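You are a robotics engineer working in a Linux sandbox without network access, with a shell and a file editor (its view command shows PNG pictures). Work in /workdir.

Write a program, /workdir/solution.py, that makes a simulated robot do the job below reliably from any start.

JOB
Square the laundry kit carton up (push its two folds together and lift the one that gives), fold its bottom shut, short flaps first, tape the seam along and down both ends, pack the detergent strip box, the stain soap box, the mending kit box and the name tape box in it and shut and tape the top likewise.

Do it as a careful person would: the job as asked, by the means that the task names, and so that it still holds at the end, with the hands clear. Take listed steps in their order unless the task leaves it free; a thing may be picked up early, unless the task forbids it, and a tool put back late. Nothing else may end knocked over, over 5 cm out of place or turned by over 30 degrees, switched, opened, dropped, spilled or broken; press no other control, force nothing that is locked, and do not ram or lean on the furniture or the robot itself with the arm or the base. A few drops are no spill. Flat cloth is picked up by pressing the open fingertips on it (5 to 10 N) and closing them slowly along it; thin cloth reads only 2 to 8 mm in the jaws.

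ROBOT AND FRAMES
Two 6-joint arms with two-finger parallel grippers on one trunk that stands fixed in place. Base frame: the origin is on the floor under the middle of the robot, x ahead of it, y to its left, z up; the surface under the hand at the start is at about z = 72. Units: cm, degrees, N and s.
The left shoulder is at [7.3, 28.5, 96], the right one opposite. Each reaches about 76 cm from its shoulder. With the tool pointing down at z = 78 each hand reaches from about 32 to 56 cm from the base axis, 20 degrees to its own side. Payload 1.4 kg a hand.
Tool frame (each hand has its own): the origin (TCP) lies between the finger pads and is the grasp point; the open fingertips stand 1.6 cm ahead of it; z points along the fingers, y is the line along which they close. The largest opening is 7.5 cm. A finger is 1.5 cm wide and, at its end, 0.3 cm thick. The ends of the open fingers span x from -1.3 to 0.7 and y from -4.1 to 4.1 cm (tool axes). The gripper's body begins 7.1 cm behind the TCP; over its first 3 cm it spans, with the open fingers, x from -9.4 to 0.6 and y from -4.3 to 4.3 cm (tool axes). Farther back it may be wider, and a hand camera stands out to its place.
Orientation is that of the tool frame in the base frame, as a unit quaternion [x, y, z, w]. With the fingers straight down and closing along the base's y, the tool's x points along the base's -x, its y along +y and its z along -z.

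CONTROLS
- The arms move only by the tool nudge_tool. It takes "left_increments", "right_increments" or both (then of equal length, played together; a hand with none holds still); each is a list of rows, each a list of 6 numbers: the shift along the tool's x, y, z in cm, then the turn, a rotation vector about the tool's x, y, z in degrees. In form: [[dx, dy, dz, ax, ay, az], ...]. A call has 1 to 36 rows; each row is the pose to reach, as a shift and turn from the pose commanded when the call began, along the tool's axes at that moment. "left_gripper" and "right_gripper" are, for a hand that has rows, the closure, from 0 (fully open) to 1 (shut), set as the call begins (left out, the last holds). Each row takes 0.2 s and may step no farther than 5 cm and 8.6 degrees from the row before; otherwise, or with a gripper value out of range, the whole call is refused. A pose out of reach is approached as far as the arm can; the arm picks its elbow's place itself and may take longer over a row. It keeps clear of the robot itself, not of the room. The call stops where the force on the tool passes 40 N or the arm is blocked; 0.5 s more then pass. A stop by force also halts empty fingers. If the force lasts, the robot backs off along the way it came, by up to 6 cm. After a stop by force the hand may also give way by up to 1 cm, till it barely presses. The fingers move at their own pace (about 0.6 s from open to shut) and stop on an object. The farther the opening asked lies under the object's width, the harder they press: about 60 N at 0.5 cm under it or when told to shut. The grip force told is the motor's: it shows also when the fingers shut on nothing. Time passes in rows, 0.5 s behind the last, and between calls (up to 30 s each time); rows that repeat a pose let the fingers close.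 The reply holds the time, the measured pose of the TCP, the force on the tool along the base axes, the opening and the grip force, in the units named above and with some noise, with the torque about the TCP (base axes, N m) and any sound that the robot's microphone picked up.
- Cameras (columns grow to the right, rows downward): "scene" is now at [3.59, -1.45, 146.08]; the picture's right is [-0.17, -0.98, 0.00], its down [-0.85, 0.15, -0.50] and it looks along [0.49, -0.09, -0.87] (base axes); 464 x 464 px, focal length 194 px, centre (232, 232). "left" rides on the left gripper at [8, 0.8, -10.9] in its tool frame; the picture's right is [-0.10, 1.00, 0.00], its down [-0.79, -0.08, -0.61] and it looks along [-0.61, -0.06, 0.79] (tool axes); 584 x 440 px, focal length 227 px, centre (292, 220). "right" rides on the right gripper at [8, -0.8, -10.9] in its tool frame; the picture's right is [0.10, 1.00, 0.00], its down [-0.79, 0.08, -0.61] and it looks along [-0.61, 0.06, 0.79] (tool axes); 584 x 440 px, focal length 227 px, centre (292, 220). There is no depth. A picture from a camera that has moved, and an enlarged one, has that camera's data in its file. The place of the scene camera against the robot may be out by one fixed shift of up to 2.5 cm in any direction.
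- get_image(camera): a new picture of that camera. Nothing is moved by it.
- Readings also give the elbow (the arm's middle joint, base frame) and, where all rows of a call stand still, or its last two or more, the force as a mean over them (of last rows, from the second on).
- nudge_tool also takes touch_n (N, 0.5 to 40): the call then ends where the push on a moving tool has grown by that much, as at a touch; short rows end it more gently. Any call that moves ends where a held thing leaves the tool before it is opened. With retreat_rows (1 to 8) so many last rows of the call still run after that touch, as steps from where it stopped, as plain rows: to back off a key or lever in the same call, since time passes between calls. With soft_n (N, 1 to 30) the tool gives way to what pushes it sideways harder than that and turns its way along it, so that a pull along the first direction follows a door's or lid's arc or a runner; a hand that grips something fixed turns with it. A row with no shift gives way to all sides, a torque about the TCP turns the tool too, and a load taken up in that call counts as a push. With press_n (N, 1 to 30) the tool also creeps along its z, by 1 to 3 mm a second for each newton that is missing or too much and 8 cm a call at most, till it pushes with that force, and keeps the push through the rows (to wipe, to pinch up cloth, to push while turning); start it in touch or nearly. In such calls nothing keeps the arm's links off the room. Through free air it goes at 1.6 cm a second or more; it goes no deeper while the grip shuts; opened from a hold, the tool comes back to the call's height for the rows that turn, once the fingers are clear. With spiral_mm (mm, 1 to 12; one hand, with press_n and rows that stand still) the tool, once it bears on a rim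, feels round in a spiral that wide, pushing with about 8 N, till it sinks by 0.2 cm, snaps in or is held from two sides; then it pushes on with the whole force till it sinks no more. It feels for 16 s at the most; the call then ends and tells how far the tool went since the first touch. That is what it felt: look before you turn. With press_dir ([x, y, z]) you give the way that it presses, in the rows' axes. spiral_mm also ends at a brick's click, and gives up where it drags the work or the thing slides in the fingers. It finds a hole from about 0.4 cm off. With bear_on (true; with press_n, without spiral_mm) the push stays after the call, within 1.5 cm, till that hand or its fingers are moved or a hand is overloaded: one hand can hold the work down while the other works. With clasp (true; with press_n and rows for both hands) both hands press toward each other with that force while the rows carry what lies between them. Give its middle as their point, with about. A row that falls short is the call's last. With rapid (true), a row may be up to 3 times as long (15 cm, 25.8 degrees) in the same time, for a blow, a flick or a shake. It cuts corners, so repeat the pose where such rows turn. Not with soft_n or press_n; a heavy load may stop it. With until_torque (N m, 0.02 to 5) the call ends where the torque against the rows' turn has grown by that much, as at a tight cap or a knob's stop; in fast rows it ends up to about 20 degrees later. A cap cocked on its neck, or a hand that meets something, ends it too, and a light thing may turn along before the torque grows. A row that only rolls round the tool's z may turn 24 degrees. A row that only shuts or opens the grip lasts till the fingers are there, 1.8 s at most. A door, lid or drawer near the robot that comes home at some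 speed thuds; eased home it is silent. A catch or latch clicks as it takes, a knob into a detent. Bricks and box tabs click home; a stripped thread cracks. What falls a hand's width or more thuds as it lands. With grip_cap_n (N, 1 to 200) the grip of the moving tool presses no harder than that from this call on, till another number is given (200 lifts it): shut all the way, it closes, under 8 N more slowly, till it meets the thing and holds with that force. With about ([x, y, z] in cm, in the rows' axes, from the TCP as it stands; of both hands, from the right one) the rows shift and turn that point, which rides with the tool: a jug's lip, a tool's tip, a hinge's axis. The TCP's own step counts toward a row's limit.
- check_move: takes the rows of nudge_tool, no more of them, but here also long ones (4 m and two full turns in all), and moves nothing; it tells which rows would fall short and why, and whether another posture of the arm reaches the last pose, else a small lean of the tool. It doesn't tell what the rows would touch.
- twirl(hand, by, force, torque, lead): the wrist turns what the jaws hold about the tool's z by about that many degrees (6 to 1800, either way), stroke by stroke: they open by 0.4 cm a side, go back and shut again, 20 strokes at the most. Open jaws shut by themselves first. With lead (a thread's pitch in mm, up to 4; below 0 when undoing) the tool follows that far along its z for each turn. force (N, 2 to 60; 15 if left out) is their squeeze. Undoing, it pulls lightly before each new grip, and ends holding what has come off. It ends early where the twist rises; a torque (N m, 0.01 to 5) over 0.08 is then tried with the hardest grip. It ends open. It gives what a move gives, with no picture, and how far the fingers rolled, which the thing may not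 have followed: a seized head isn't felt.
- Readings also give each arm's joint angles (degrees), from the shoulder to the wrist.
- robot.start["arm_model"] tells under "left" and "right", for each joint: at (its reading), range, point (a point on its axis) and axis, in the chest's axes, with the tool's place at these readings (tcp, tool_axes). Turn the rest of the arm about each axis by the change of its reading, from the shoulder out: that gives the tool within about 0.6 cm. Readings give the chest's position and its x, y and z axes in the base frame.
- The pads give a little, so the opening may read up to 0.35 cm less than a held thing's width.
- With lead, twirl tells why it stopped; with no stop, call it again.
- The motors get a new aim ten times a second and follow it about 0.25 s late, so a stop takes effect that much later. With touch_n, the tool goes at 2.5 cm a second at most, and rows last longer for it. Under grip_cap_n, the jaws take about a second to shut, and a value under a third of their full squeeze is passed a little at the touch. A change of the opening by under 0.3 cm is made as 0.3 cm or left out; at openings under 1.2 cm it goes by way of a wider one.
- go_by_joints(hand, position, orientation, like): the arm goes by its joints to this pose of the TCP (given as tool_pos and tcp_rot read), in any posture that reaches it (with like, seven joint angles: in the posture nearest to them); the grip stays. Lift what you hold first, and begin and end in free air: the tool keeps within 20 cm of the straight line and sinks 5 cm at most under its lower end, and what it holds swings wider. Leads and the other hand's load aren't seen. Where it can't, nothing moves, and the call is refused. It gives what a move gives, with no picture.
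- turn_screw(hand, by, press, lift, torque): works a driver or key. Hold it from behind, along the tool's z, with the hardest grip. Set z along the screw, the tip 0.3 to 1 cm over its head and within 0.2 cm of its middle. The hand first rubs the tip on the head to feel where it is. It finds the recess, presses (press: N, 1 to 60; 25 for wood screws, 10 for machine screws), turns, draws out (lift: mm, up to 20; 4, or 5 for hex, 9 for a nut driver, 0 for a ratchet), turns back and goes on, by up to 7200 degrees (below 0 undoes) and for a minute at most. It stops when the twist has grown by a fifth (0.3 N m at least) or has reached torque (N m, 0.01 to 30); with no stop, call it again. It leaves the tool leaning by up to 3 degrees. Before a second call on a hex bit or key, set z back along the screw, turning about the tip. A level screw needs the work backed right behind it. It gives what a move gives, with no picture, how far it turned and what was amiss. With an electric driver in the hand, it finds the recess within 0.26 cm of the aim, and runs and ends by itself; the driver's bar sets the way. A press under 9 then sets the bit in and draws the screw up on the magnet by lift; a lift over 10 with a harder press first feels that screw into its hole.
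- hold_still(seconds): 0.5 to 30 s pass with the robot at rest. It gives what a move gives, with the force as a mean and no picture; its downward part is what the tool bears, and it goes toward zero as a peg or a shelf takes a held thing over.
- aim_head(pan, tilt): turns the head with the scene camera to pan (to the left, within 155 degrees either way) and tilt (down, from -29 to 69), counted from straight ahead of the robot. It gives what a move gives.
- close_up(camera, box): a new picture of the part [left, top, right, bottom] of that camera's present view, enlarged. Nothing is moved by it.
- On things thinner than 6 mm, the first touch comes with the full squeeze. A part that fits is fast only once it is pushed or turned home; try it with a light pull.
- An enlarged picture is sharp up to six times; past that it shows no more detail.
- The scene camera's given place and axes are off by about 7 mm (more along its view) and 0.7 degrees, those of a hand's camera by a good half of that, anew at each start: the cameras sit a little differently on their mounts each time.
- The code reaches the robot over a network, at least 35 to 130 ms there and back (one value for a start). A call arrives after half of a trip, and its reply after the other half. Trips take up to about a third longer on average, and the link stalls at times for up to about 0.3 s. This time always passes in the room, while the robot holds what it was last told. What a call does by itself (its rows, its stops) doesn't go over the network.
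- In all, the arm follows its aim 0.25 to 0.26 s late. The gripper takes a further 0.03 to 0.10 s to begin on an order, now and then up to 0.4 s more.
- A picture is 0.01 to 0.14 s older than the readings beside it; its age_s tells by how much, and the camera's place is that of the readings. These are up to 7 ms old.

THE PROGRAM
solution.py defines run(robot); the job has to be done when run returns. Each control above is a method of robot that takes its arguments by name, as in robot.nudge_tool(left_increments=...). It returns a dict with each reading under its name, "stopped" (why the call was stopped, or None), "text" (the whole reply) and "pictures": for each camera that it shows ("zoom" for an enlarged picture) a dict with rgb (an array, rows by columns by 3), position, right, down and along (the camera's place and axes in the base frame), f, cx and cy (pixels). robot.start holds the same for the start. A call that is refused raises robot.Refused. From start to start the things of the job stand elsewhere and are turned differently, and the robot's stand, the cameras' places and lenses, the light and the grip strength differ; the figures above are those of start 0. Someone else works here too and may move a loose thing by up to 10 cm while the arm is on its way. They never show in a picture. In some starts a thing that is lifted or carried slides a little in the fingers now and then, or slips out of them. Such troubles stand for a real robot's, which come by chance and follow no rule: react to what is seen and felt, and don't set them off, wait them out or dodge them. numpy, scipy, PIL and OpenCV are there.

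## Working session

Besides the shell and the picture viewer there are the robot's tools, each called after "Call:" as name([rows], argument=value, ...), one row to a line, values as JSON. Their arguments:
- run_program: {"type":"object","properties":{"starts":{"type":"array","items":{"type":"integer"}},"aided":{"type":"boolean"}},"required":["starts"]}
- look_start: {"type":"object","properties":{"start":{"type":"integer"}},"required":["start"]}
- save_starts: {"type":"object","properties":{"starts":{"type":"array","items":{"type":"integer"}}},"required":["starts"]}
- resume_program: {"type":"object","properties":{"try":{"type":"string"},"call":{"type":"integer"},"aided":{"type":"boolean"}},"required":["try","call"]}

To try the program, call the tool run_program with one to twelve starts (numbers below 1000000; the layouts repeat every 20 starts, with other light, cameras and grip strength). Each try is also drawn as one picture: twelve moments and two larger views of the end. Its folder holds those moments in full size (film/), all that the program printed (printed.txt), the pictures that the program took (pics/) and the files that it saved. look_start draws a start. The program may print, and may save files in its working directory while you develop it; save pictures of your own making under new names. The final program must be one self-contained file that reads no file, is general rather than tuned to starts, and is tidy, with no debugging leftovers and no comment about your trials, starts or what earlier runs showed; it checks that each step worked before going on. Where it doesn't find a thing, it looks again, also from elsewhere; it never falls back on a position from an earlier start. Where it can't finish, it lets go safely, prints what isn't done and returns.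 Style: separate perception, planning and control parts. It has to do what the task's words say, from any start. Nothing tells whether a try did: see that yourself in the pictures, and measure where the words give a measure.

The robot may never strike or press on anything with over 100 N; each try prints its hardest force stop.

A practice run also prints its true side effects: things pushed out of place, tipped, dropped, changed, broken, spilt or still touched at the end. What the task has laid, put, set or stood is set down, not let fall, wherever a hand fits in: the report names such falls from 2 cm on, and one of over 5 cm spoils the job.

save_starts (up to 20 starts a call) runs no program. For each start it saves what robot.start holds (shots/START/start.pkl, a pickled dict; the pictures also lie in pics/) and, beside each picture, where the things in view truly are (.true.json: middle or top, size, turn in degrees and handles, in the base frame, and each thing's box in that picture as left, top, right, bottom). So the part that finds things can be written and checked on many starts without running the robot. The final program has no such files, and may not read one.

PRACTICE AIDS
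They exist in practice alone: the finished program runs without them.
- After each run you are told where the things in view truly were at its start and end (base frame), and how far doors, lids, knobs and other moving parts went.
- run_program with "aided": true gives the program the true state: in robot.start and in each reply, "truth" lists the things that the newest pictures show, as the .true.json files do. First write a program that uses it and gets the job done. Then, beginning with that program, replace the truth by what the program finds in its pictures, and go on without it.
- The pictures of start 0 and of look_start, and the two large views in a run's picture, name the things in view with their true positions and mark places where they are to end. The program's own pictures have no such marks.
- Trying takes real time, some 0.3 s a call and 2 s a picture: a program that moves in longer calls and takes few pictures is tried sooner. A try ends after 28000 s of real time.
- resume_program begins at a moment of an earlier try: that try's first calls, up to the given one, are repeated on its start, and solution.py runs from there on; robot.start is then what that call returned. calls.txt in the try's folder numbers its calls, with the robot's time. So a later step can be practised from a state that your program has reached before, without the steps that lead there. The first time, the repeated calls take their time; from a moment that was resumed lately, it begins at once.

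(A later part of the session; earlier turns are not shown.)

```bash
cd /workdir; cat lib/a_geo.py lib/e_ctl.py
```

```text
import itertools
import math
import re

import cv2
import numpy as np
from scipy.spatial.transform import Rotation

# ======================================================================================
# Geometry (cm, degrees; a pose is a 4 x 4 matrix)
# ======================================================================================

X, Y, Z = np.eye(3)


def unit(v):
    v = np.asarray(v, float)
    return v / np.linalg.norm(v, axis=-1, keepdims=True)


def sin(degrees):
    return math.sin(math.radians(degrees))


def cos(degrees):
    return math.cos(math.radians(degrees))


def wrapped(degrees, period=360.0):
    return (degrees + period / 2) % period - period / 2


def spun(vector):
    """Rotation matrix of a rotation vector."""
    return cv2.Rodrigues(np.radians(np.asarray(vector, float)))[0]


def rot(axis, degrees):
    return spun(np.asarray(axis, float) * degrees)


def rotvec(R):
    return Rotation.from_matrix(R).as_rotvec(degrees=True)


def squared(R):
    """The rotation nearest to a matrix."""
    u, _, vt = np.linalg.svd(R)
    return u @ vt


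def pose(R=None, p=(0, 0, 0)):
    T = np.eye(4)
    if R is not None:
        T[:3, :3] = R
    T[:3, 3] = p
    return T


def level(x, y, yaw, z):
    return pose(rot(Z, yaw), (x, y, z))


def heading(v):
    return math.degrees(math.atan2(v[1], v[0]))


def inv(T):
    return pose(T[:3, :3].T, -T[:3, :3].T @ T[:3, 3])


def apply(T, points):
    return np.asarray(points, float) @ T[:3, :3].T + T[:3, 3]


def shifted(T, v):
    return pose(T[:3, :3], T[:3, 3] + np.asarray(v, float))


def turned(T, axis, degrees, about):
    R, about = rot(axis, degrees), np.asarray(about, float)
    return pose(R, about - R @ about) @ T


def between(A, B, s):
    return pose(A[:3, :3] @ spun(rotvec(A[:3, :3].T @ B[:3, :3]) * s), A[:3, 3] * (1 - s) + B[:3, 3] * s)


def gap(A, B):
    """Distance and angle between two poses."""
    turn = (np.sum(A[:3, :3] * B[:3, :3]) - 1) / 2
    return float(np.linalg.norm(A[:3, 3] - B[:3, 3])), math.degrees(math.acos(min(1.0, max(-1.0, turn))))


# ======================================================================================
# The robot's shape and kinematics
# ======================================================================================

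TIP = np.array([-0.3, 0, 1.6])
OPEN = 7.5
FINGER = np.array([[-0.3, 0.2, 1.1, 0.5], [-0.5, 0.5, -1.2, 1.0], [-2.6, 0.7, -2.8, 1.0], [-0.6, 0.9, -4.2, 1.3],
                   [-5.0, 1.0, -5.3, 1.3], [-8.3, 1.2, -7.2, 1.4], [-0.6, 1.2, -6.8, 1.4]])
PALM = np.array([[-1.8, 2.2, -8.8, 2.3], [-1.8, -2.2, -8.8, 2.3], [-7.0, 2.2, -8.8, 2.3], [-7.0, -2.2, -8.8, 2.3],
                 [-4.4, 0, -12.5, 3.2], [-4.4, 0, -17.0, 3.6], [1.5, 0, -12.6, 1.0], [5.0, 0, -12.4, 1.0],
                 [8.7, 0, -12.0, 1.7]])
SHUT = np.vstack([np.linspace([x0, y0 * side, 1.6], [x1, y1 * side, -7.1], 18)
                  for side in (1, -1) for x0, x1, y0, y1 in ((0.7, 0.6, 0.3, 2.0), (-1.0, -9.4, 0.3, 2.8))])
FINGER_ENDS = 8
HAND_BALLS = 2 * len(FINGER) + len(PALM)


def hand_balls(opening):
    """Balls (x, y, z, radius) that fill the hand, the fingers' ends first."""
    finger = FINGER + [0, opening / 2, 0, 0]
    return np.vstack([np.stack([finger, finger * [1, -1, 1, 1]], 1).reshape(-1, 4), PALM])


def limbs(balls):
    """An arm's balls in convex groups; the first three are what its own camera sees of it."""
    return [balls[0:14:2], balls[1:14:2], balls[14:20], balls[20:23], balls[[19, 23, 24, 25]], balls[25:30], balls[29:32]]


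def placed(T, balls):
    centres = balls[:, :3] @ np.swapaxes(T[..., :3, :3], -1, -2) + T[..., None, :3, 3]
    return np.concatenate([centres, np.broadcast_to(balls[:, 3:], centres.shape[:-1] + (1,))], -1)


def tool_down(yaw=0.0, lean=0.0, tilt=0.0):
    """Tool axes pointing down, the fingers leant forward and tilted to the left, then turned by yaw."""
    return rot(Z, yaw) @ rot(X, tilt) @ rot(Y, 180 - lean)


def leant(yaw, lean, toward):
    """Tool axes pointing down and turned by yaw, the fingers then leant toward a heading."""
    return rot(rot(Z, toward) @ Y, -lean) @ tool_down(yaw)


def bulge(R, toward, height):
    """How far the shut fingers stand out beyond their tip, toward a wall that rises `height` above the tip."""
    points = (SHUT - TIP) @ R.T
    return float((points[points[:, 2] <= max(height, 1.0)] @ toward).max())


def tip_at(R, p, tip=TIP):
    return pose(R, np.asarray(p, float) - R @ tip)


class Kinematics:
    """One arm in the base frame: yaw, three pitches, wrist yaw and roll. Takes arrays of postures and poses."""
    USED = [0, 1, 3, 4, 5, 6]
    STRAIGHT = np.array([0.0, 0.0, 90.0, 0.0, 90.0, 0.0])
    STRETCHED = 37.5  # the elbow's least angle
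    STIFFNESS = np.array([3.5, 4.5, 4.5, 0.28, 0.27, 0.13])  # N m per degree

    def __init__(self, model, chest):
        self.range = np.array(model['range'], float)[self.USED]
        self.range[2, 0] = self.STRETCHED
        self.anchor(np.array(model['at'])[self.USED], np.array(model['point'])[self.USED] + chest,
                    unit([model['axis'][i] for i in self.USED]),
                    pose(squared(np.array(model['tool_axes']).T), np.array(model['tcp']) + chest))
        self.anchor(self.STRAIGHT, *self.chain(self.STRAIGHT))
        p, a = self.points, self.axes
        self.base, self.shoulder = p[0, :2], np.array([p[1, 0] - p[0, 0], p[1, 2]])
        self.upper, self.fore = (np.linalg.norm((p[i + 1] - p[i])[::2]) for i in (1, 2))
        self.fore_rise = math.atan2(p[3, 2] - p[2, 2], p[3, 0] - p[2, 0])
        self.wrist = p[4, 0] - p[3, 0]
        self.wrist_in_tool = apply(inv(self.home), [p[4, 0], p[3, 1], p[3, 2]])
        self.signs = np.sign([a[0, 2], a[4, 2], a[5, 0]])
        shoulder, elbow, wrist = (np.array([p[i, 0], p[0, 1], p[i, 2]]) for i in (1, 2, 3))
        root = np.array([elbow[0], elbow[1], wrist[2]])
        self.links = [(3, np.array([[*(wrist + self.wrist * X + 5.5 * Z), 3.6], [*(wrist + 2 * X + 2 * Z), 3.8]])),
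                      (2, np.array([[*(wrist + (root - wrist) * s), r]
                                    for s, r in ((0, 4.0), (0.25, 4.6), (0.5, 5.4), (0.75, 6.0), (1, 6.8))])),
                      (1, np.array([[*elbow, 7.2], [*((elbow + shoulder) / 2), 5.5]]))]

    def anchor(self, at, points, axes, home):
        self.at, self.points, self.axes, self.home = at, points, axes, home
        self.skew = np.array([np.cross(np.eye(3), axis) for axis in axes])

    def motions(self, q):
        """How each link has moved from the anchor posture."""
        a = np.radians(np.asarray(q, float) - self.at)[..., None, None]
        R = np.eye(3) + np.sin(a) * self.skew + (1 - np.cos(a)) * (self.skew @ self.skew)
        M = np.zeros(R.shape[:-2] + (4, 4))
        M[..., :3, :3], M[..., :3, 3], M[..., 3, 3] = R, self.points - (R @ self.points[..., None])[..., 0], 1
        for i in range(1, 6):
            M[..., i, :, :] = M[..., i - 1, :, :] @ M[..., i, :, :]
        return M

    def chain(self, q):
        """A point on each joint's axis, the axes and the tool's pose in one posture."""
        M = self.motions(q)
        points = (M[:, :3, :3] @ self.points[..., None])[..., 0] + M[:, :3, 3]
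        return points, (M[:, :3, :3] @ self.axes[..., None])[..., 0], M[5] @ self.home

    def forward(self, q):
        return self.motions(q)[..., 5, :, :] @ self.home

    def solve(self, T, farthest=np.inf):
        """Joint angles (elbow up, limits ignored); not a number where a pose is out of reach."""
        T = np.asarray(T, float)
        w = T[..., :3, :3] @ self.wrist_in_tool + T[..., :3, 3]
        dx, dy = w[..., 0] - self.base[0], w[..., 1] - self.base[1]
        yaw = np.arctan2(dy, dx)
        c, s = np.cos(yaw), np.sin(yaw)
        (xa, xb, xc), (za, zb, zc) = ((c * T[..., 0, i] + s * T[..., 1, i], c * T[..., 1, i] - s * T[..., 0, i],
                                       T[..., 2, i]) for i in (0, 2))
        pitch, side = np.arctan2(-zc, za), np.arcsin(np.clip(zb, -1, 1))
        cp, sp = np.cos(pitch), np.sin(pitch)
        roll = np.arctan2(xb * np.cos(side) - (xa * cp - xc * sp) * np.sin(side), -(xa * sp + xc * cp))
        r, h = np.hypot(dx, dy) - self.wrist * cp - self.shoulder[0], w[..., 2] + self.wrist * sp - self.shoulder[1]
        d = np.minimum(np.hypot(r, h), farthest)
        r, h = r * d / np.hypot(r, h), h * d / np.hypot(r, h)
        with np.errstate(invalid='ignore'):
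            lift = np.arctan2(h, r) + np.arccos((self.upper ** 2 + d * d - self.fore ** 2) / (2 * self.upper * d))
            lift = (lift + np.pi / 2) % (2 * np.pi) - np.pi / 2
            shoulder = np.pi / 2 - lift
            elbow = self.fore_rise - np.arctan2(h - self.upper * np.sin(lift), r - self.upper * np.cos(lift)) - shoulder
            bend = (pitch - shoulder - elbow + np.pi) % (2 * np.pi) - np.pi
        a, b, c = self.signs
        return self.STRAIGHT + np.degrees(np.stack([a * yaw, shoulder, elbow, bend, b * side, c * roll], -1))

    def margin(self, q):
        """Degrees left to the nearest joint limit."""
        return np.nan_to_num(np.minimum(q - self.range[:, 0], self.range[:, 1] - q).min(-1), nan=-180.0)

    def reachable(self, T):
        """Poses, each replaced by one near it if it lies beyond the arm's limits."""
        points = self.chain([0, 0, self.range[2, 0] + 1, 0, 90, 0])[0]
        q = np.clip(self.solve(T, np.linalg.norm((points[3] - points[1])[::2])), self.range[:, 0] + 1, self.range[:, 1] - 1)
        return np.where(((self.margin(self.solve(T)) > 1) | np.isnan(q).any(-1))[..., None, None], T, self.forward(np.nan_to_num(q)))

    def balls(self, q, opening=0.0, load=None):
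        """Balls that fill the hand, the arm and what it holds."""
        M = self.motions(np.nan_to_num(q))
        tool = M[..., 5, :, :] @ self.home
        parts = [placed(tool, hand_balls(opening))] + [placed(M[..., i, :, :], balls) for i, balls in self.links]
        return np.concatenate(parts + ([] if load is None else [placed(tool, load)]), -2)

    def straining(self, T, force, point=TIP):
        """The pose to command so that the soft arm stands at T and pushes with a force at a point of the tool."""
        q = self.solve(T)
        if np.isnan(q).any():
            return T
        points, axes, tool = self.chain(q)
        torques = np.cross(axes, apply(T, point) - points) @ np.asarray(force, float) / 100
        return self.forward(q + torques / self.STIFFNESS) @ inv(tool) @ T


# ======================================================================================
# Control
# ======================================================================================

class Failed(Exception):
    """A step could not be done."""


class Upset(Failed):
    """A step has to be begun afresh: a thing was moved, has slipped or was in the way."""


class Arm:
    """One arm's state. Its poses are the true ones: `offsets` is what its joints stand off their readings."""

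    def __init__(self, side, start):
        self.side, self.way = side, 1 if side == 'left' else -1
        self.kin = Kinematics(start['arm_model'][side], np.array(start['chest position']))
        self.offsets, self.busy, self.astray = np.zeros(6), False, False
        self.held, self.hold, self.load = None, None, None  # the thing as it lay, the hand's pose on it, balls that fill it
        self.read(start)
        self.aim = self.pose.copy()
        self.mount = inv(self.pose) @ camera_pose(start['pictures'][side])

    def offset(self, T, sign):
        q = self.kin.solve(T)
        moved = self.kin.forward(np.nan_to_num(q) + sign * self.offsets)
        return np.where(np.isnan(q).any(-1)[..., None, None], T, moved)

    def calibrate(self, offsets, mount):
        aim, now = self.offset(np.array([self.aim, self.pose]), -1)
        self.kin.range = self.kin.range + offsets[:, None]
        self.offsets, self.q, self.mount = self.offsets + offsets, self.q + offsets, self.mount @ mount
        self.aim, self.pose = self.offset(np.array([aim, now]), 1)

    def read(self, reply):
        s = self.side
        self.pose = self.offset(pose(Rotation.from_quat(reply[s + '_tcp_rot']).as_matrix(), reply[s + '_tool_pos']), 1)
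        self.force = np.array(reply[s + '_wrist_force'], float)
        self.width = reply[s + '_width']
        self.q = np.array(reply[s + '_joint angles'])[Kinematics.USED] + self.offsets

    @property
    def tip(self):
        return apply(self.pose, TIP)

    def balls(self):
        return self.kin.balls(self.q, self.width, self.load)


class Rig:
    """The robot, commanded by absolute poses."""

    def __init__(self, robot):
        self.robot = robot
        self.left, self.right = Arm('left', robot.start), Arm('right', robot.start)
        self.arms = {'left': self.left, 'right': self.right}
        self.reply = robot.start
        self.heard = []

    def other(self, side):
        return self.right if side == 'left' else self.left

    def call(self, name, **arguments):
        reply = getattr(self.robot, name)(**arguments)
        if 'left_tool_pos' in reply:
            self.reply = reply
            for arm in self.arms.values():
                arm.read(reply)
        if reply.get('heard'):
            self.heard.append(str(reply['heard']))
        return reply

    def settle(self, side):
        """After a stop, tell an arm in free air its aim afresh, so that the steps that follow count from a known pose."""
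        arm = self.arms[side]
        if arm.astray or (arm.load is None and gap(arm.aim, arm.pose)[0] > 2.2):
            aim = arm.kin.reachable(shifted(arm.pose, 0.5 * Z))
            told = arm.offset(aim, -1)
            try:
                self.call('go_by_joints', hand=side, position=told[:3, 3].tolist(),
                          orientation=Rotation.from_matrix(told[:3, :3]).as_quat().tolist(), like=self.reply[side + '_joint angles'])
                arm.aim, arm.astray = aim, False
            except self.robot.Refused:
                arm.aim = arm.pose.copy()

    def wait(self, seconds):
        self.call('hold_still', seconds=seconds)

    def move(self, left=None, right=None, speed=15.0, spin=35.0, grip=None, hold=0, **options):
        """Run the hands through their waypoints together; returns why it stopped early, or None."""
        paths = {side: [self.arms[side].aim, *self.arms[side].kin.reachable(np.reshape(way, (-1, 4, 4)))]
                 for side, way in (('left', left), ('right', right)) if way is not None}
        legs = max(len(path) for path in paths.values())
        paths = {side: path + [path[-1]] * (legs - len(path)) for side, path in paths.items()}
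        rows = {side: [] for side in paths}
        for i in range(1, legs):
            gaps = [gap(path[i - 1], path[i]) for path in paths.values()]
            n = max(1, math.ceil(max(max(d / min(0.2 * speed, 4.5), a / min(0.2 * spin, 8.0)) for d, a in gaps) - 1e-6))
            for side, path in paths.items():
                rows[side] += [between(path[i - 1], path[i], (k + 1) / n) for k in range(n)]
        rows = {side: way + [way[-1]] * hold for side, way in rows.items()}
        total = len(next(iter(rows.values())))
        size = math.ceil(total / math.ceil(total / 36))
        for first in range(0, total, size):
            why = self.play({side: way[first:first + size] for side, way in rows.items()}, grip or {}, options)
            if why:
                return why
        return None

    def play(self, rows, grip, options):
        arguments = dict(options)
        for side, way in rows.items():
            told = self.arms[side].offset(np.array([self.arms[side].aim] + way), -1)
            steps = inv(told[0]) @ told[1:]
            arguments[side + '_increments'] = np.hstack([steps[:, :3, 3], rotvec(steps[:, :3, :3])]).round(3).tolist()
            if side in grip:
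                arguments[side + '_gripper'] = float(np.clip(1 - grip[side] / OPEN, 0, 1))
        reply = self.call('nudge_tool', **arguments)
        short = [key for key in reply if 'out of reach' in key]
        if short:
            self.wait(0.6)
        for side, way in rows.items():
            arm = self.arms[side]
            if any(side in key for key in short):
                arm.aim, arm.astray = arm.pose.copy(), True
            elif reply['stopped']:
                arm.aim, arm.astray = self.aim_after_stop(arm, [arm.aim] + way, reply['stopped']), True
            else:
                arm.aim = way[-1]
        for arm in self.arms.values():
            gone = f'({arm.side} hand): the held thing left' in str(reply['stopped'])
            if arm.load is not None and (gone or arm.width < 1.0):
                arm.load = None
                raise Upset(f'the {arm.held.name} has slipped out of the fingers')
        return reply['stopped'] or (str(reply[short[0]]) if short else None)

    @staticmethod
    def aim_after_stop(arm, rows, why):
        """After a touch the command lies on the rows, as far along as the tool got; else it lies at the tool."""
        if "on the row's line" not in why:
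            return arm.pose.copy()
        last = min(int(re.search(r'row (\d+)', why).group(1)), len(rows) - 1)
        near = [between(rows[i], rows[i + 1], s) for i in range(max(0, last - 4), last) for s in np.linspace(0, 1, 21)]
        return min(near, key=lambda T: np.hypot(*np.multiply(gap(T, arm.pose), (1, 0.1))))

    def servo(self, left=None, right=None, tries=3, within=0.3, limit=22.0, sideways=False, **options):
        """Bring the soft arms to poses by adding their present lag to the command; True when they got there."""
        goals = {side: T for side, T in (('left', left), ('right', right)) if T is not None}
        for _ in range(tries):
            aims = {}
            for side, T in goals.items():
                arm = self.arms[side]
                lag = arm.aim[:3, 3] - arm.pose[:3, 3]
                if sideways:
                    lag[2] = np.clip(lag[2], -0.8, 1.2)
                aims[side] = pose(arm.aim[:3, :3] @ arm.pose[:3, :3].T @ T[:3, :3], T[:3, 3] + lag)
            if self.move(**aims, **options):
                return False
            misses = [self.arms[side].tip - apply(T, TIP) for side, T in goals.items()]
            if max(np.linalg.norm(miss[:2] if sideways else miss) for miss in misses) < within:
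                return True
            if max(np.linalg.norm(self.arms[side].force) for side in goals) > limit:
                break
        return False

    def march(self, left=None, right=None, limit=16.0):
        """Push through waypoints one by one, making up for the arms' lag; False if that took too much force."""
        ways = {side: way for side, way in (('left', left), ('right', right)) if way is not None}
        for goals in zip(*ways.values()):
            self.servo(**dict(zip(ways, goals)), tries=2, within=0.6, limit=limit, sideways=True, speed=4)
            if self.reply['stopped'] or max(np.linalg.norm(self.arms[side].force) for side in ways) > limit:
                return False
        return True

    def follow(self, side, postures, goal, **options):
        """Move one arm along straight lines of its joints to a pose."""
        kin, way = self.arms[side].kin, []
        for a, b in zip(postures, postures[1:]):
            way += list(kin.forward(np.linspace(a, b, int(np.abs(b - a).max() / 5.5) + 2)[1:]))
        return self.move(**{side: way[:-1] + [goal]}, **{'speed': 22, 'spin': 42, **options})
```

```bash
cd /workdir; cat lib/g_square.py lib/f_cell.py
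```

```text
# ======================================================================================
# Skills
# ======================================================================================

LYING_X = 39.0
WORK_PLACE = np.array([36.5, -9.0])


class Squaring(Cell):
    """Opening the flat carton into a square tube."""
    FACE = np.array([-0.3, 0.95, -0.6])

    def square_up(self):
        for attempt in range(7):
            if self.carton['spread'] < 60 and not self.raise_fold(26 + 2 * min(attempt, 3)):
                self.find_tube(self.carton, 10, 15)
                continue
            self.overfold(min(10 + 7 * attempt, 30))
            if self.carton['spread'] > 86 - attempt:
                return
        raise Failed('the carton is not squared up')

    def floor_wall(self):
        """A frame under the wall that the tube lies on, x along the tube and y to the left."""
        return self.carton.foot @ pose(rot(Z, -90), [7.5 * cos(self.carton['spread']), 0, 0])

    def find_tube(self, expected, span, turn):
        self.carton = expected
        floor = self.floor_wall()[:3, 3]
        views = self.watch(expected)
        tubes = [self.tube_on(floor, expected['yaw'], spread) for spread in (2, 20, 40, 60, 76, 90, 104)]
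        tubes = [search(tube, views, (span, 4), turn, 1.6)[0] for tube in tubes]
        best = max(tubes, key=lambda tube: quality(tube, views, 0.8))
        best = scan(fitted(best, views, 2, 4)[0], 'spread', best['spread'] + np.arange(-8, 9, 2), views)
        self.carton, rating = fitted(best.changed(spread=max(best['spread'], 2)), views, 1, 2, spread=4)
        if rating < 0.5:
            self.find_carton(best, spread=10)

    @staticmethod
    def tube_on(floor, yaw, spread):
        x, y, _ = floor - rot(Z, yaw) @ X * 7.5 * cos(spread)
        return Carton(x, y, yaw, 'lying', spread=spread)

    def raise_fold(self, push):
        """Push the folds together and lift the right one till the walls stand; False if it did not give."""
        B, yaw, spread = self.floor_wall(), self.carton['yaw'], self.carton['spread']
        inward, standing = B[:3, 1], self.tube_on(B[:3, 3], yaw, 90)
        ahead, aside, _ = apply(inv(B), self.board.foot[:3, 3])
        outward, drift = np.clip((LYING_X - B[0, 3]) / B[0, 0], 0, max(0.0, ahead + 7)), min(0.0, aside + 1.5)
        first = spread if spread > 9 else 0.0

        def left(turn, lean, angle=0.0, y=11.3, z=0.0, force=0.0, down=0.0):
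            T = B @ tip_at(rot(X, -np.interp(angle, (35, 85), (13, 33))) @ tool_down(turn, lean), [0, y, z])
            return self.left.kin.straining(T, -force * inward - down * Z)

        def right(turn, lean, angle=0.0, radius=15.3, z=0.0, force=0.0):
            R = rot(X, 12 - 0.05 * angle) @ tool_down(turn, lean + 0.1 * angle)
            T = B @ tip_at(R, [0, -11 - radius * cos(angle), z + radius * sin(angle)])
            return self.right.kin.straining(T, force * inward)

        def give_up():
            self.move(*([shifted(arm.pose, up * Z + 1.5 * arm.way * inward) for up in (0.5, 7)] for arm in self.arms.values()), speed=8)
            return False

        l = self.plan('left', variants((0, 12), (10, 0, 20, 30)), lambda *c: [left(*c, 85), left(*c, 85, 12.3, 5)],
                      but=self.loose(), touch=[Block(*standing.bounds())], least=-1.5)
        r = self.plan('right', variants((0, -12, -25), (15, 8, 0, -6)), lambda *c: [right(*c, 0, 16.5), right(*c), right(*c, 90, 14)],
                      but=[self.carton], least=-1.5)
        finger = np.vstack([placed(left(*l, angle, 13), hand_balls(0)) for angle in (0, 85)])
        if any(Block(*packet.bounds()).distance(finger) < 0.3 for packet in self.packets.values()):
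            self.go('left', shifted(left(*l, 0, 10.8), 7 * Z), 0.0)
            self.move(left=[left(*l, 0, y, z) for y, z in ((10.8, 1.7), (13, 1.4), (16, 1.2), (12.3, 3))], speed=5)
        self.go_both(left(*l, first, 12.3, 5), right(*r, first, 16.8, 5), 0.0)
        self.confirm(self.carton)
        self.servo(left(*l, first, 12.3, 2), right(*r, first, 16.8, 0 if first else 2), tries=2, speed=8)
        floors = [0.0, 0.0]
        for i, arm in enumerate((self.left,) if first else (self.left, self.right)):
            self.move(**{arm.side: shifted(arm.aim, -4 * Z)}, speed=2, touch_n=8)
            floors[i] = max(arm.tip[2] - BOARD_Z, -0.8)
        zl, zr = floors
        if max(floors) > 1.0:
            return give_up()
        self.move(left(*l, first, 12.3, zl, 0, 2), right(*r, first, 16.5, zr + 0.2), speed=3, hold=1)
        self.move(left(*l, first, 11.3, zl, 3, 3), right(*r, first, 15.3, zr + 0.3, 3), speed=3, hold=1)
        squeezes = (10, 0.3, 2, 0), (10, 0.3, 2, outward), (push, 0.3, 4, 0), (push, 2.7, 4, 0)
        for force, lift, down, slide in () if first else squeezes:
            B = B @ pose(p=slide * X)
            self.carton = self.tube_on(B[:3, 3], yaw, 2)
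            stopped = self.move(left(*l, 0, 11.3, zl, force, down), right(*r, 0, 15.3, zr + lift, force), speed=4 if lift < 1 else 2, hold=1)
            if stopped or min(self.left.force @ inward, -self.right.force @ inward) < 0.5 * force:
                return give_up()
        arc = [step for step in ((18, 15.2, 14), (28, 15, 10), (40, 14.7, 7), (55, 14.4, 4), (70, 14.1, 2), (85, 13.5, 1)) if step[0] > first]
        if self.move([left(*l, angle, 11.3, zl + 0.003 * angle, max(force, 2), 2) for angle, _, force in arc],
                     [right(*r, angle, radius, zr + 0.2, force) for angle, radius, force in arc], speed=5):
            return give_up()
        self.move([left(*l, 85, 11.3 + y, zl + 0.7, 3) for y in (0, drift)], [shifted(self.right.aim, y * inward) for y in (0, drift)], speed=4)
        self.carton = self.tube_on(apply(B, [0, drift, 0]), yaw, 85)
        self.left.busy = True
        return True

    def overfold(self, seconds, angle=146):
        """Lean the walls past the square, so that they spring back to it."""
        B = self.floor_wall()

        def right(yaw, lean, tilt, a, radius=14.3):
            R = rot(X, -tilt) @ tool_down(yaw, lean)
            return B @ tip_at(R, [0, -10.8 - radius * cos(a), radius * sin(a)], self.FACE)

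        r = self.plan('right', variants((0, 15, -15), (28, 20, 36, 12), (25, 18, 10)),
                      lambda *c: [right(*c, a) for a in (70, 102, angle)], but=self.loose(), least=-1.5)
        if self.left.busy:
            self.left.busy = False
            self.move(right=right(*r, 102, 14.6), speed=4, spin=20)
            self.move(left=[shifted(self.left.aim, apply(B, v) - B[:3, 3]) for v in ([0, 3, 3], [0, 18, 13])], speed=10)
        else:
            self.go('right', right(*r, 62, 19), 0.0)
            self.confirm(self.carton)
            self.move(right=[right(*r, 72, 14.8), right(*r, 102, 14.6)], speed=6)
        self.make_way('left', self.right.kin.balls(self.right.kin.solve(np.array([right(*r, a) for a in (110, angle)]))), 4)
        self.move(right=[right(*r, a) for a in (112, 125)], speed=5)
        self.move(right=[right(*r, a) for a in (138, angle + 8)], speed=2.5, touch_n=10)
        self.wait(seconds)
        self.move(right=[right(*r, a, 14.5) for a in (125, 110, 95, 85)] + [right(*r[:2], 10, 70, 17)], speed=6)
        self.move(right=shifted(self.right.aim, 5 * Z - 4 * B[:3, 1]))
        self.find_tube(self.tube_on(B[:3, 3], self.carton['yaw'], 90), 8, 10)


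# ======================================================================================
# The work cell: where things are, looking at them and moving among them
# ======================================================================================

class Cell(Rig):
    """The robot together with what it knows of its surroundings."""

    def __init__(self, robot):
        super().__init__(robot)
        self.board, self.carton, self.gun, self.packets = None, None, None, {}
        self.margin = 4.0
        self.scene_error = np.zeros(6)
        self.lenses = {'scene': View(robot.start['pictures']['scene'])}
        for side, arm in self.arms.items():
            far_off = shifted(arm.pose, 200 * Z)
            own = limbs(arm.balls() + [0, 0, 200, 0])[:3]
            self.lenses[side] = View(robot.start['pictures'][side], own, far_off @ arm.mount)

    # ---- planning

    def loose(self, but=()):
        return [thing for thing in (self.carton, self.gun, *self.packets.values())
                if thing is not None and not any(thing is skipped for skipped in but)]

    def obstacles(self, but=()):
        return fences(self.board.foot, self.margin) + [
            Cluster(placed(thing.foot, Gun.BALLS)) if isinstance(thing, Gun) else Block(*thing.bounds())
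            for thing in self.loose(but)]

    def ranked(self, side, options, way, opening=0.0, but=(), touch=(), avoid=(), load=None):
        arm = self.arms[side]
        return choose(arm.kin, options, way, opening, self.obstacles(but) + list(avoid), touch, arm.load if load is None else load)

    def plan(self, side, options, way, least=-0.5, **limits):
        """The option for which the poses `way(*option)` leave one arm the most room."""
        _, left, choice, _ = self.ranked(side, options, way, **limits)[0]
        if left < least:
            raise Failed(f'the {side} arm has no room for its next move')
        return choice

    def rank_both(self, left, right, opening=0.0, **limits):
        """The room left and the best options for two arms at once; each is given as (options, way)."""
        ranked = [self.ranked(side, *task, opening=opening, **limits) for side, task in (('left', left), ('right', right))]
        return choose_pair([self.left.kin, self.right.kin], ranked, opening)

    def plan_both(self, left, right, least=-0.5, **limits):
        left, *choices = self.rank_both(left, right, **limits)
        if left < least:
            raise Failed('the arms have no room for their next move')
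        return choices

    # ---- moving

    def go(self, side, goal, opening=None, but=(), **options):
        """Take one hand to a pose through free air."""
        arm = self.arms[side]
        opening = opening if arm.load is None else None
        width = arm.width if opening is None else max(opening, arm.width)
        for _ in range(4):
            self.settle(side)
            start, end = arm.kin.solve(arm.aim), arm.kin.solve(goal)
            if arm.kin.margin(end) < -3:
                raise Failed(f'the {side} hand cannot reach where it is needed')
            avoid = self.obstacles(but) + [Block(self.board.foot, [60, 60, 0.01]), Cluster(self.other(side).balls())]
            postures, left = route(arm.kin, arm.q if np.isnan(start).any() else start, end, width, avoid, arm.load)
            needed = arm.kin.balls(np.linspace(arm.q, end, 5), width, arm.load)
            if (left < 0.5 or avoid[-1].distance(needed[-1]) < 1) and self.make_way(self.other(side).side, needed):
                continue
            why = self.follow(side, postures, goal, grip=None if opening is None else {side: opening}, **options)
            if not why:
                return
            if 'other' not in why or not self.make_way(self.other(side).side, needed, 10):
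                self.move(**{side: shifted(arm.pose, 3 * Z)}, speed=8)
        raise Failed(f'the {side} arm is blocked')

    def go_both(self, left, right, opening=None, **options):
        """Take both hands to their poses, together if the straight ways are free."""
        goals = {'left': left, 'right': right}
        for side in goals:
            self.settle(side)
        ways = {side: np.linspace(arm.kin.solve(arm.aim), arm.kin.solve(goals[side]), 24) for side, arm in self.arms.items()}
        balls = {side: arm.kin.balls(ways[side], OPEN, arm.load) for side, arm in self.arms.items()}
        rooms = [room(arm.kin, ways[side], OPEN, self.obstacles(), load=arm.load) for side, arm in self.arms.items()]
        if all(r.min() > min(2.5, r[0] - 0.3, r[-1] - 0.3) for r in rooms + [apart(balls['left'], balls['right']) - 1]):
            n = max(2, int(max(np.abs(way[-1] - way[0]).max() for way in ways.values()) / 5.5) + 2)
            rows = {side: list(arm.kin.forward(np.linspace(ways[side][0], ways[side][-1], n)[1:-1])) + [goals[side]]
                    for side, arm in self.arms.items()}
            grip = {side: opening for side, arm in self.arms.items() if opening is not None and arm.load is None}
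            if not self.move(**rows, **{'speed': 22, 'spin': 42, 'grip': grip, **options}):
                return
        first = max(self.arms, key=lambda side: apart(balls[side][-1], self.other(side).balls()))
        for side in (first, self.other(first).side):
            self.go(side, goals[side], opening, **options)

    def make_way(self, side, balls, wanted=5.0):
        """Move an idle arm off the space that the other one needs; True if it moved."""
        arm, needed = self.arms[side], Cluster(np.reshape(balls, (-1, 4)))
        if arm.busy or needed.distance(arm.balls()) > wanted - 1:
            return False
        self.settle(side)
        chance = np.random.default_rng(2)
        q = chance.uniform([-60, -45, 50, 10, 55, -60], [60, 30, 135, 78, 125, 60], (1500, 6))
        q[:, 0] += arm.kin.STRAIGHT[0] + 20 * arm.way * -arm.kin.signs[0]
        avoid = self.obstacles() + [Cluster(self.other(side).balls())]
        free = room(arm.kin, q, arm.width, avoid, load=arm.load)
        q, free = q[free > 2], free[free > 2]
        if not len(q):
            return False
        merit = np.minimum(needed.distance(arm.kin.balls(q, arm.width, arm.load)), wanted + 2) + np.minimum(free, 4)
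        best = q[np.argmax(merit - 0.02 * np.abs(q - arm.q).sum(1))]
        return not self.follow(side, route(arm.kin, arm.q, best, arm.width, avoid, arm.load)[0], arm.kin.forward(best))

    # ---- looking

    def view_of(self, camera, picture):
        robot = []
        for side, arm in self.arms.items():
            balls = arm.balls()
            robot += limbs(balls)[:3 if side == camera else None] + ([] if arm.load is None else [balls[-len(arm.load):]])
        if camera == 'scene':
            view = View(picture, robot, corrected(camera_pose(picture), self.scene_error))
        else:
            view = View(picture, robot, self.arms[camera].pose @ self.arms[camera].mount)
            view.posture = self.arms[camera].q
        view.camera = camera
        return view

    def view(self, camera):
        return self.view_of(camera, self.call('get_image', camera=camera)['pictures'][camera])

    def overview(self, points, spare=6.0):
        """The part of the scene camera's picture round some points, enlarged; None if they lie outside it."""
        lens = self.lenses['scene']
        pixels = lens.project(points, corrected(lens.T, self.scene_error))
        low, high = pixels.min(0), pixels.max(0)
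        half = min(max((high - low).max() / 2 + spare * lens.scale(points.mean(0)), 45), lens.size.min() / 2)
        middle = np.clip((low + high) / 2, half, lens.size - half)
        if np.abs(middle - (low + high) / 2).max() > half:
            return None
        box = [int(n) for n in (*(middle - half), *(middle + half))]
        return self.view_of('scene', self.call('close_up', camera='scene', box=box)['pictures']['zoom'])

    def glance(self, shape, spare=6.0):
        """Views of a shape from where the cameras are now."""
        views, (T, half) = [self.overview(shape.corners(), spare)], shape.bounds()
        points = apply(T, np.vstack([CORNERS, 0.5 * CORNERS]) * half)
        for side, arm in self.arms.items():
            lens = self.lenses[side]
            if lens.look_up(lens.clear, lens.project(points, arm.pose @ arm.mount)).mean() > 0.25:
                views.append(self.view(side))
        return [view for view in views if view is not None]

    def vantage(self, side, points, unlike=(), avoid=(), **where):
        """A pose from which a hand sees the points, near its present one and unlike the given postures."""
        arm = self.arms[side]
        q, merit = vantages(arm.kin, arm.mount, self.lenses[side], points, self.obstacles() + list(avoid), **where)
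        if not len(q):
            return None
        merit -= 0.004 * np.abs(q - arm.q).sum(1)
        for taken in unlike:
            merit -= 4 * np.exp(-np.sum(((q - taken) / [22, 30, 30, 30, 22, 45]) ** 2, 1))
        return arm.kin.forward(q[np.argmax(merit)])

    def look_from(self, side, points, **where):
        other = self.other(side)
        T = self.vantage(side, points, avoid=[Cluster(other.balls() + [0, 0, 0, 1])], **where)
        if T is None:
            self.make_way(other.side, np.column_stack([points + 15 * Z, np.full(len(points), 10)]))
            T = self.vantage(side, points, avoid=[Cluster(other.balls())], **where)
        if T is not None:
            self.go(side, T, OPEN, hold=2)
        return self.view(side)

    def back_off(self, shape, elsewhere=False):
        """Take both hands to where they see a shape and do not hide it from the scene camera."""
        T, half = shape.bounds()
        points, eye = apply(T, CORNERS * (half + [2, 2, 0])), self.lenses['scene'].T[:3, 3]
        sight = Cluster(np.array([[*(T[:3, 3] * (1 - s) + eye * s), 9 * (1 - s)] for s in np.linspace(0.15, 0.8, 8)]))
        goals, avoid = {}, [sight]
        for side in ('right', 'left'):
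            arm = self.arms[side]
            goal = self.vantage(side, points, [arm.q] * elsewhere, avoid, near=30, far=52, steep=45)
            goals[side] = arm.aim if goal is None else goal
            avoid.append(Cluster(arm.kin.balls(arm.kin.solve(goals[side]), OPEN) + [0, 0, 0, 1]))
        self.go_both(**goals, opening=OPEN, hold=2)

    def watch(self, shape, elsewhere=False):
        self.back_off(shape, elsewhere)
        return self.glance(shape, 10)

    def confirm(self, thing):
        """Look once more just before touching a thing, in case someone has moved it."""
        views, others = self.glance(thing, 12), self.loose([thing])
        here = quality(thing, views, 0.7, others)
        if here < 0.75:
            found = search(search(thing, views, 11, 25, thing.SPACING * 1.3, others=others)[0], views, 1.5, 6, 0.5, others=others)[0]
            there = quality(found, views, 0.7, others)
            print('  confirm', thing.name, round(here, 2), round(there, 2), np.round(gap(found.foot, thing.foot), 1), len(views))
            if gap(found.foot, thing.foot)[0] > 2 and there > max(here + 0.12, 0.5):
                thing.values.update(found.values)
                raise Upset(f'the {thing.name} has been moved')

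    def patch(self, x, y, half_x, half_y, height=0.0):
        """Points over a part of the board."""
        return apply(self.board.foot, [[x + i * half_x, y + j * half_y, height] for i in (-1, 0, 1) for j in (-1, 0, 1)])

    def find_carton(self, expected, span=5.0, turn=12.0, **doubts):
        """Look at the carton, from more places if need be, and fit it; returns the views."""
        self.carton, views = expected, []
        for attempt in range(3):
            views += self.watch(expected, elsewhere=attempt > 0)
            found, rating = fitted(expected, views, span + 5 * attempt, turn + 15 * attempt, self.loose([expected]), **doubts)
            if rating > 0.5:
                self.carton = found
                return views
        raise Failed('the carton is not seen as it should be')

    def find_stance(self, stances, **doubts):
        """Find the carton in one of several stances, the first of which is expected."""
        self.carton, views = stances[0], []
        for attempt in range(3):
            views += self.watch(stances[0], elsewhere=attempt > 0)
            fits = []
            for stance in stances:
                fits.append(fitted(stance, views, 9 + 4 * attempt, 20 + 20 * attempt, self.loose([stances[0]]), **doubts))
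                if fits[0][1] > 0.7:
                    break
            found, rating = max(fits, key=lambda fit: fit[1])
            if rating > 0.5:
                self.carton = found
                return
        raise Failed('the carton is not seen as it should be')

    # ---- the first survey

    def survey(self):
        """Find the board and the things on it, and calibrate the arms and cameras on them."""
        views = [self.view_of(camera, picture) for camera, picture in self.robot.start['pictures'].items()]
        carton = search(Carton(36, -12, 70, 'lying', spread=2), views, (22, 16), 50, 3, 2.5)[0]
        carton = search(carton, views, 4, 8, 1.5, 2)[0]
        board = search(Board(carton['x'], carton['y'], carton['yaw'] - 90), views, (8, 0), 24, 2, 2, [carton])[0]
        self.board, self.carton = board, Carton(carton['x'], carton['y'], carton['yaw'], 'stilts')
        self.gun = Gun(*apply(board.foot, [3, -33, 0])[:2], board['yaw'])
        views = []
        for side, places in (('right', ((0, 0, 14, 20), (0, 0, 12, 18), (0, 6, 14, 18), (0, -8, 14, 16), (0, -26, 15, 18))),
                             ('left', ((0, 0, 14, 20), (0, 0, 12, 18), (0, -3, 14, 18), (0, 12, 14, 16), (2, 30, 16, 16)))):
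            for place in places:
                if side == 'right' and not views:
                    self.make_way('left', np.column_stack([self.patch(-6, -6, 8, 10, 25), np.full(9, 8)]))
                taken = [view.posture for view in views if view.camera == side]
                views.append(self.look_from(side, self.patch(*place), unlike=taken, near=28, far=48))
        self.board, self.carton = self.calibrate(board, carton, views)
        self.margin = 0.0
        self.back_off(self.carton)
        self.calibrate_scene()
        self.gun = None
        views.append(self.view('scene'))
        self.gun = self.find(Gun(*apply(self.board.foot, [3, -30, 0])[:2], self.board['yaw']), 'right', (12, 14), 45, views)
        for name in Packet.KINDS:
            guess = Packet(*apply(self.board.foot, [3, 30, 0])[:2], self.board['yaw'], name)
            self.packets[name] = self.find(guess, 'left', (22, 18), 90, views[-3:])

    def find(self, guess, side, span, turn, views):
        """Find a thing in some views or, failing that, in fresh ones of one hand."""
        others = [thing for thing in self.loose() if thing.COLOURS != guess.COLOURS]
        found, best = guess, 0.0
        for attempt in range(4):
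            fit, rating = fitted(guess, views, span, turn, others)
            if rating > best:
                found, best = fit, rating
            if best > 0.5 or (attempt and best > 0.35):
                return found
            wide = guess.foot @ pose(p=[0, 0, 1]), np.append(np.broadcast_to(span, 2) * 0.7, 1)
            points = apply(wide[0], CORNERS * wide[1]) if attempt % 2 or best < 0.2 else found.corners()
            taken = [view.posture for view in views if view.camera == side]
            views = views[-2:] + [self.look_from(side, points, unlike=taken, near=24, far=44)]
        raise Failed(f'the {guess.name} is not found')

    def calibrate(self, board, carton, views):
        """Fit the joints' offsets, the cameras' mounts, the board and the carton to many views at once."""
        place = dict(x=5, y=5, yaw=8)
        spreads = np.tile([1.2, 1.5, 1.5, 3, 2, 2, 0.25, 0.25, 0.25, 0.3, 0.3, 0.3], 2)
        for _ in range(2):
            carton = search(carton, views, 12, 20, 2, 2)[0]
        board = search(board, views, (6, 8), 10, 1.5, 2, [carton])[0]
        for slack, reaches in ((4, (24, 20, 16, 12, 9, 6, 4)), (1, (12, 8, 6, 4, 3)), (1, (5, 3, 2, 2))):
            if slack == 1:
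                board = search(board, views, (0, 20), 0, 0.5, 0.5, [carton])[0]
            for view in views:
                points, axes, _ = self.arms[view.camera].kin.chain(view.posture)
                view.coupling = np.zeros((6, 24))
                own = view.coupling[:, :12] if view.camera == 'left' else view.coupling[:, 12:]
                own[:3, :6], own[3:, :6] = np.radians(np.cross(axes, view.T[:3, 3] - points)).T, axes.T
                own[:3, 6:9] = own[3:, 9:] = view.T[:3, :3]
                view.doubt = np.array([0.1, 0.1, 0.1, 0.25, 0.25, 0.25]) * slack
            (board, carton), common, _ = refine([board, carton], [place, place], views, reaches, common=spreads)
            for arm, own in zip((self.left, self.right), common.reshape(2, 12)):
                arm.calibrate(own[:6], pose(spun(own[9:]), own[6:9]))
                for view in views:
                    if view.camera == arm.side:
                        view.posture = view.posture + own[:6]
                        view.T = arm.kin.forward(view.posture) @ arm.mount
            spreads = spreads * 0.4
        for view in views:
            view.doubt = View.DOUBT
        return board, carton

    def calibrate_scene(self):
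        """Find how far the scene camera is off, from where it sees the board and the flat carton."""
        view = self.overview(self.carton.corners(), 25)
        seen = search(search(self.carton, [view], 6, 4, 1.2, 1.5)[0], [view], 1.2, 2, 0.4, 0.8)[0]
        guess = np.append(self.carton.foot[:3, 3] - seen.foot[:3, 3], [0, 0, 0])
        view.doubt = np.array([1.5, 1.5, 1.5, 0.7, 0.7, 0.7])
        self.scene_error = refine([self.board, self.carton], [{}, {}], [view], (10, 8, 6, 4, 3, 2), errors=guess)[2][0]
```

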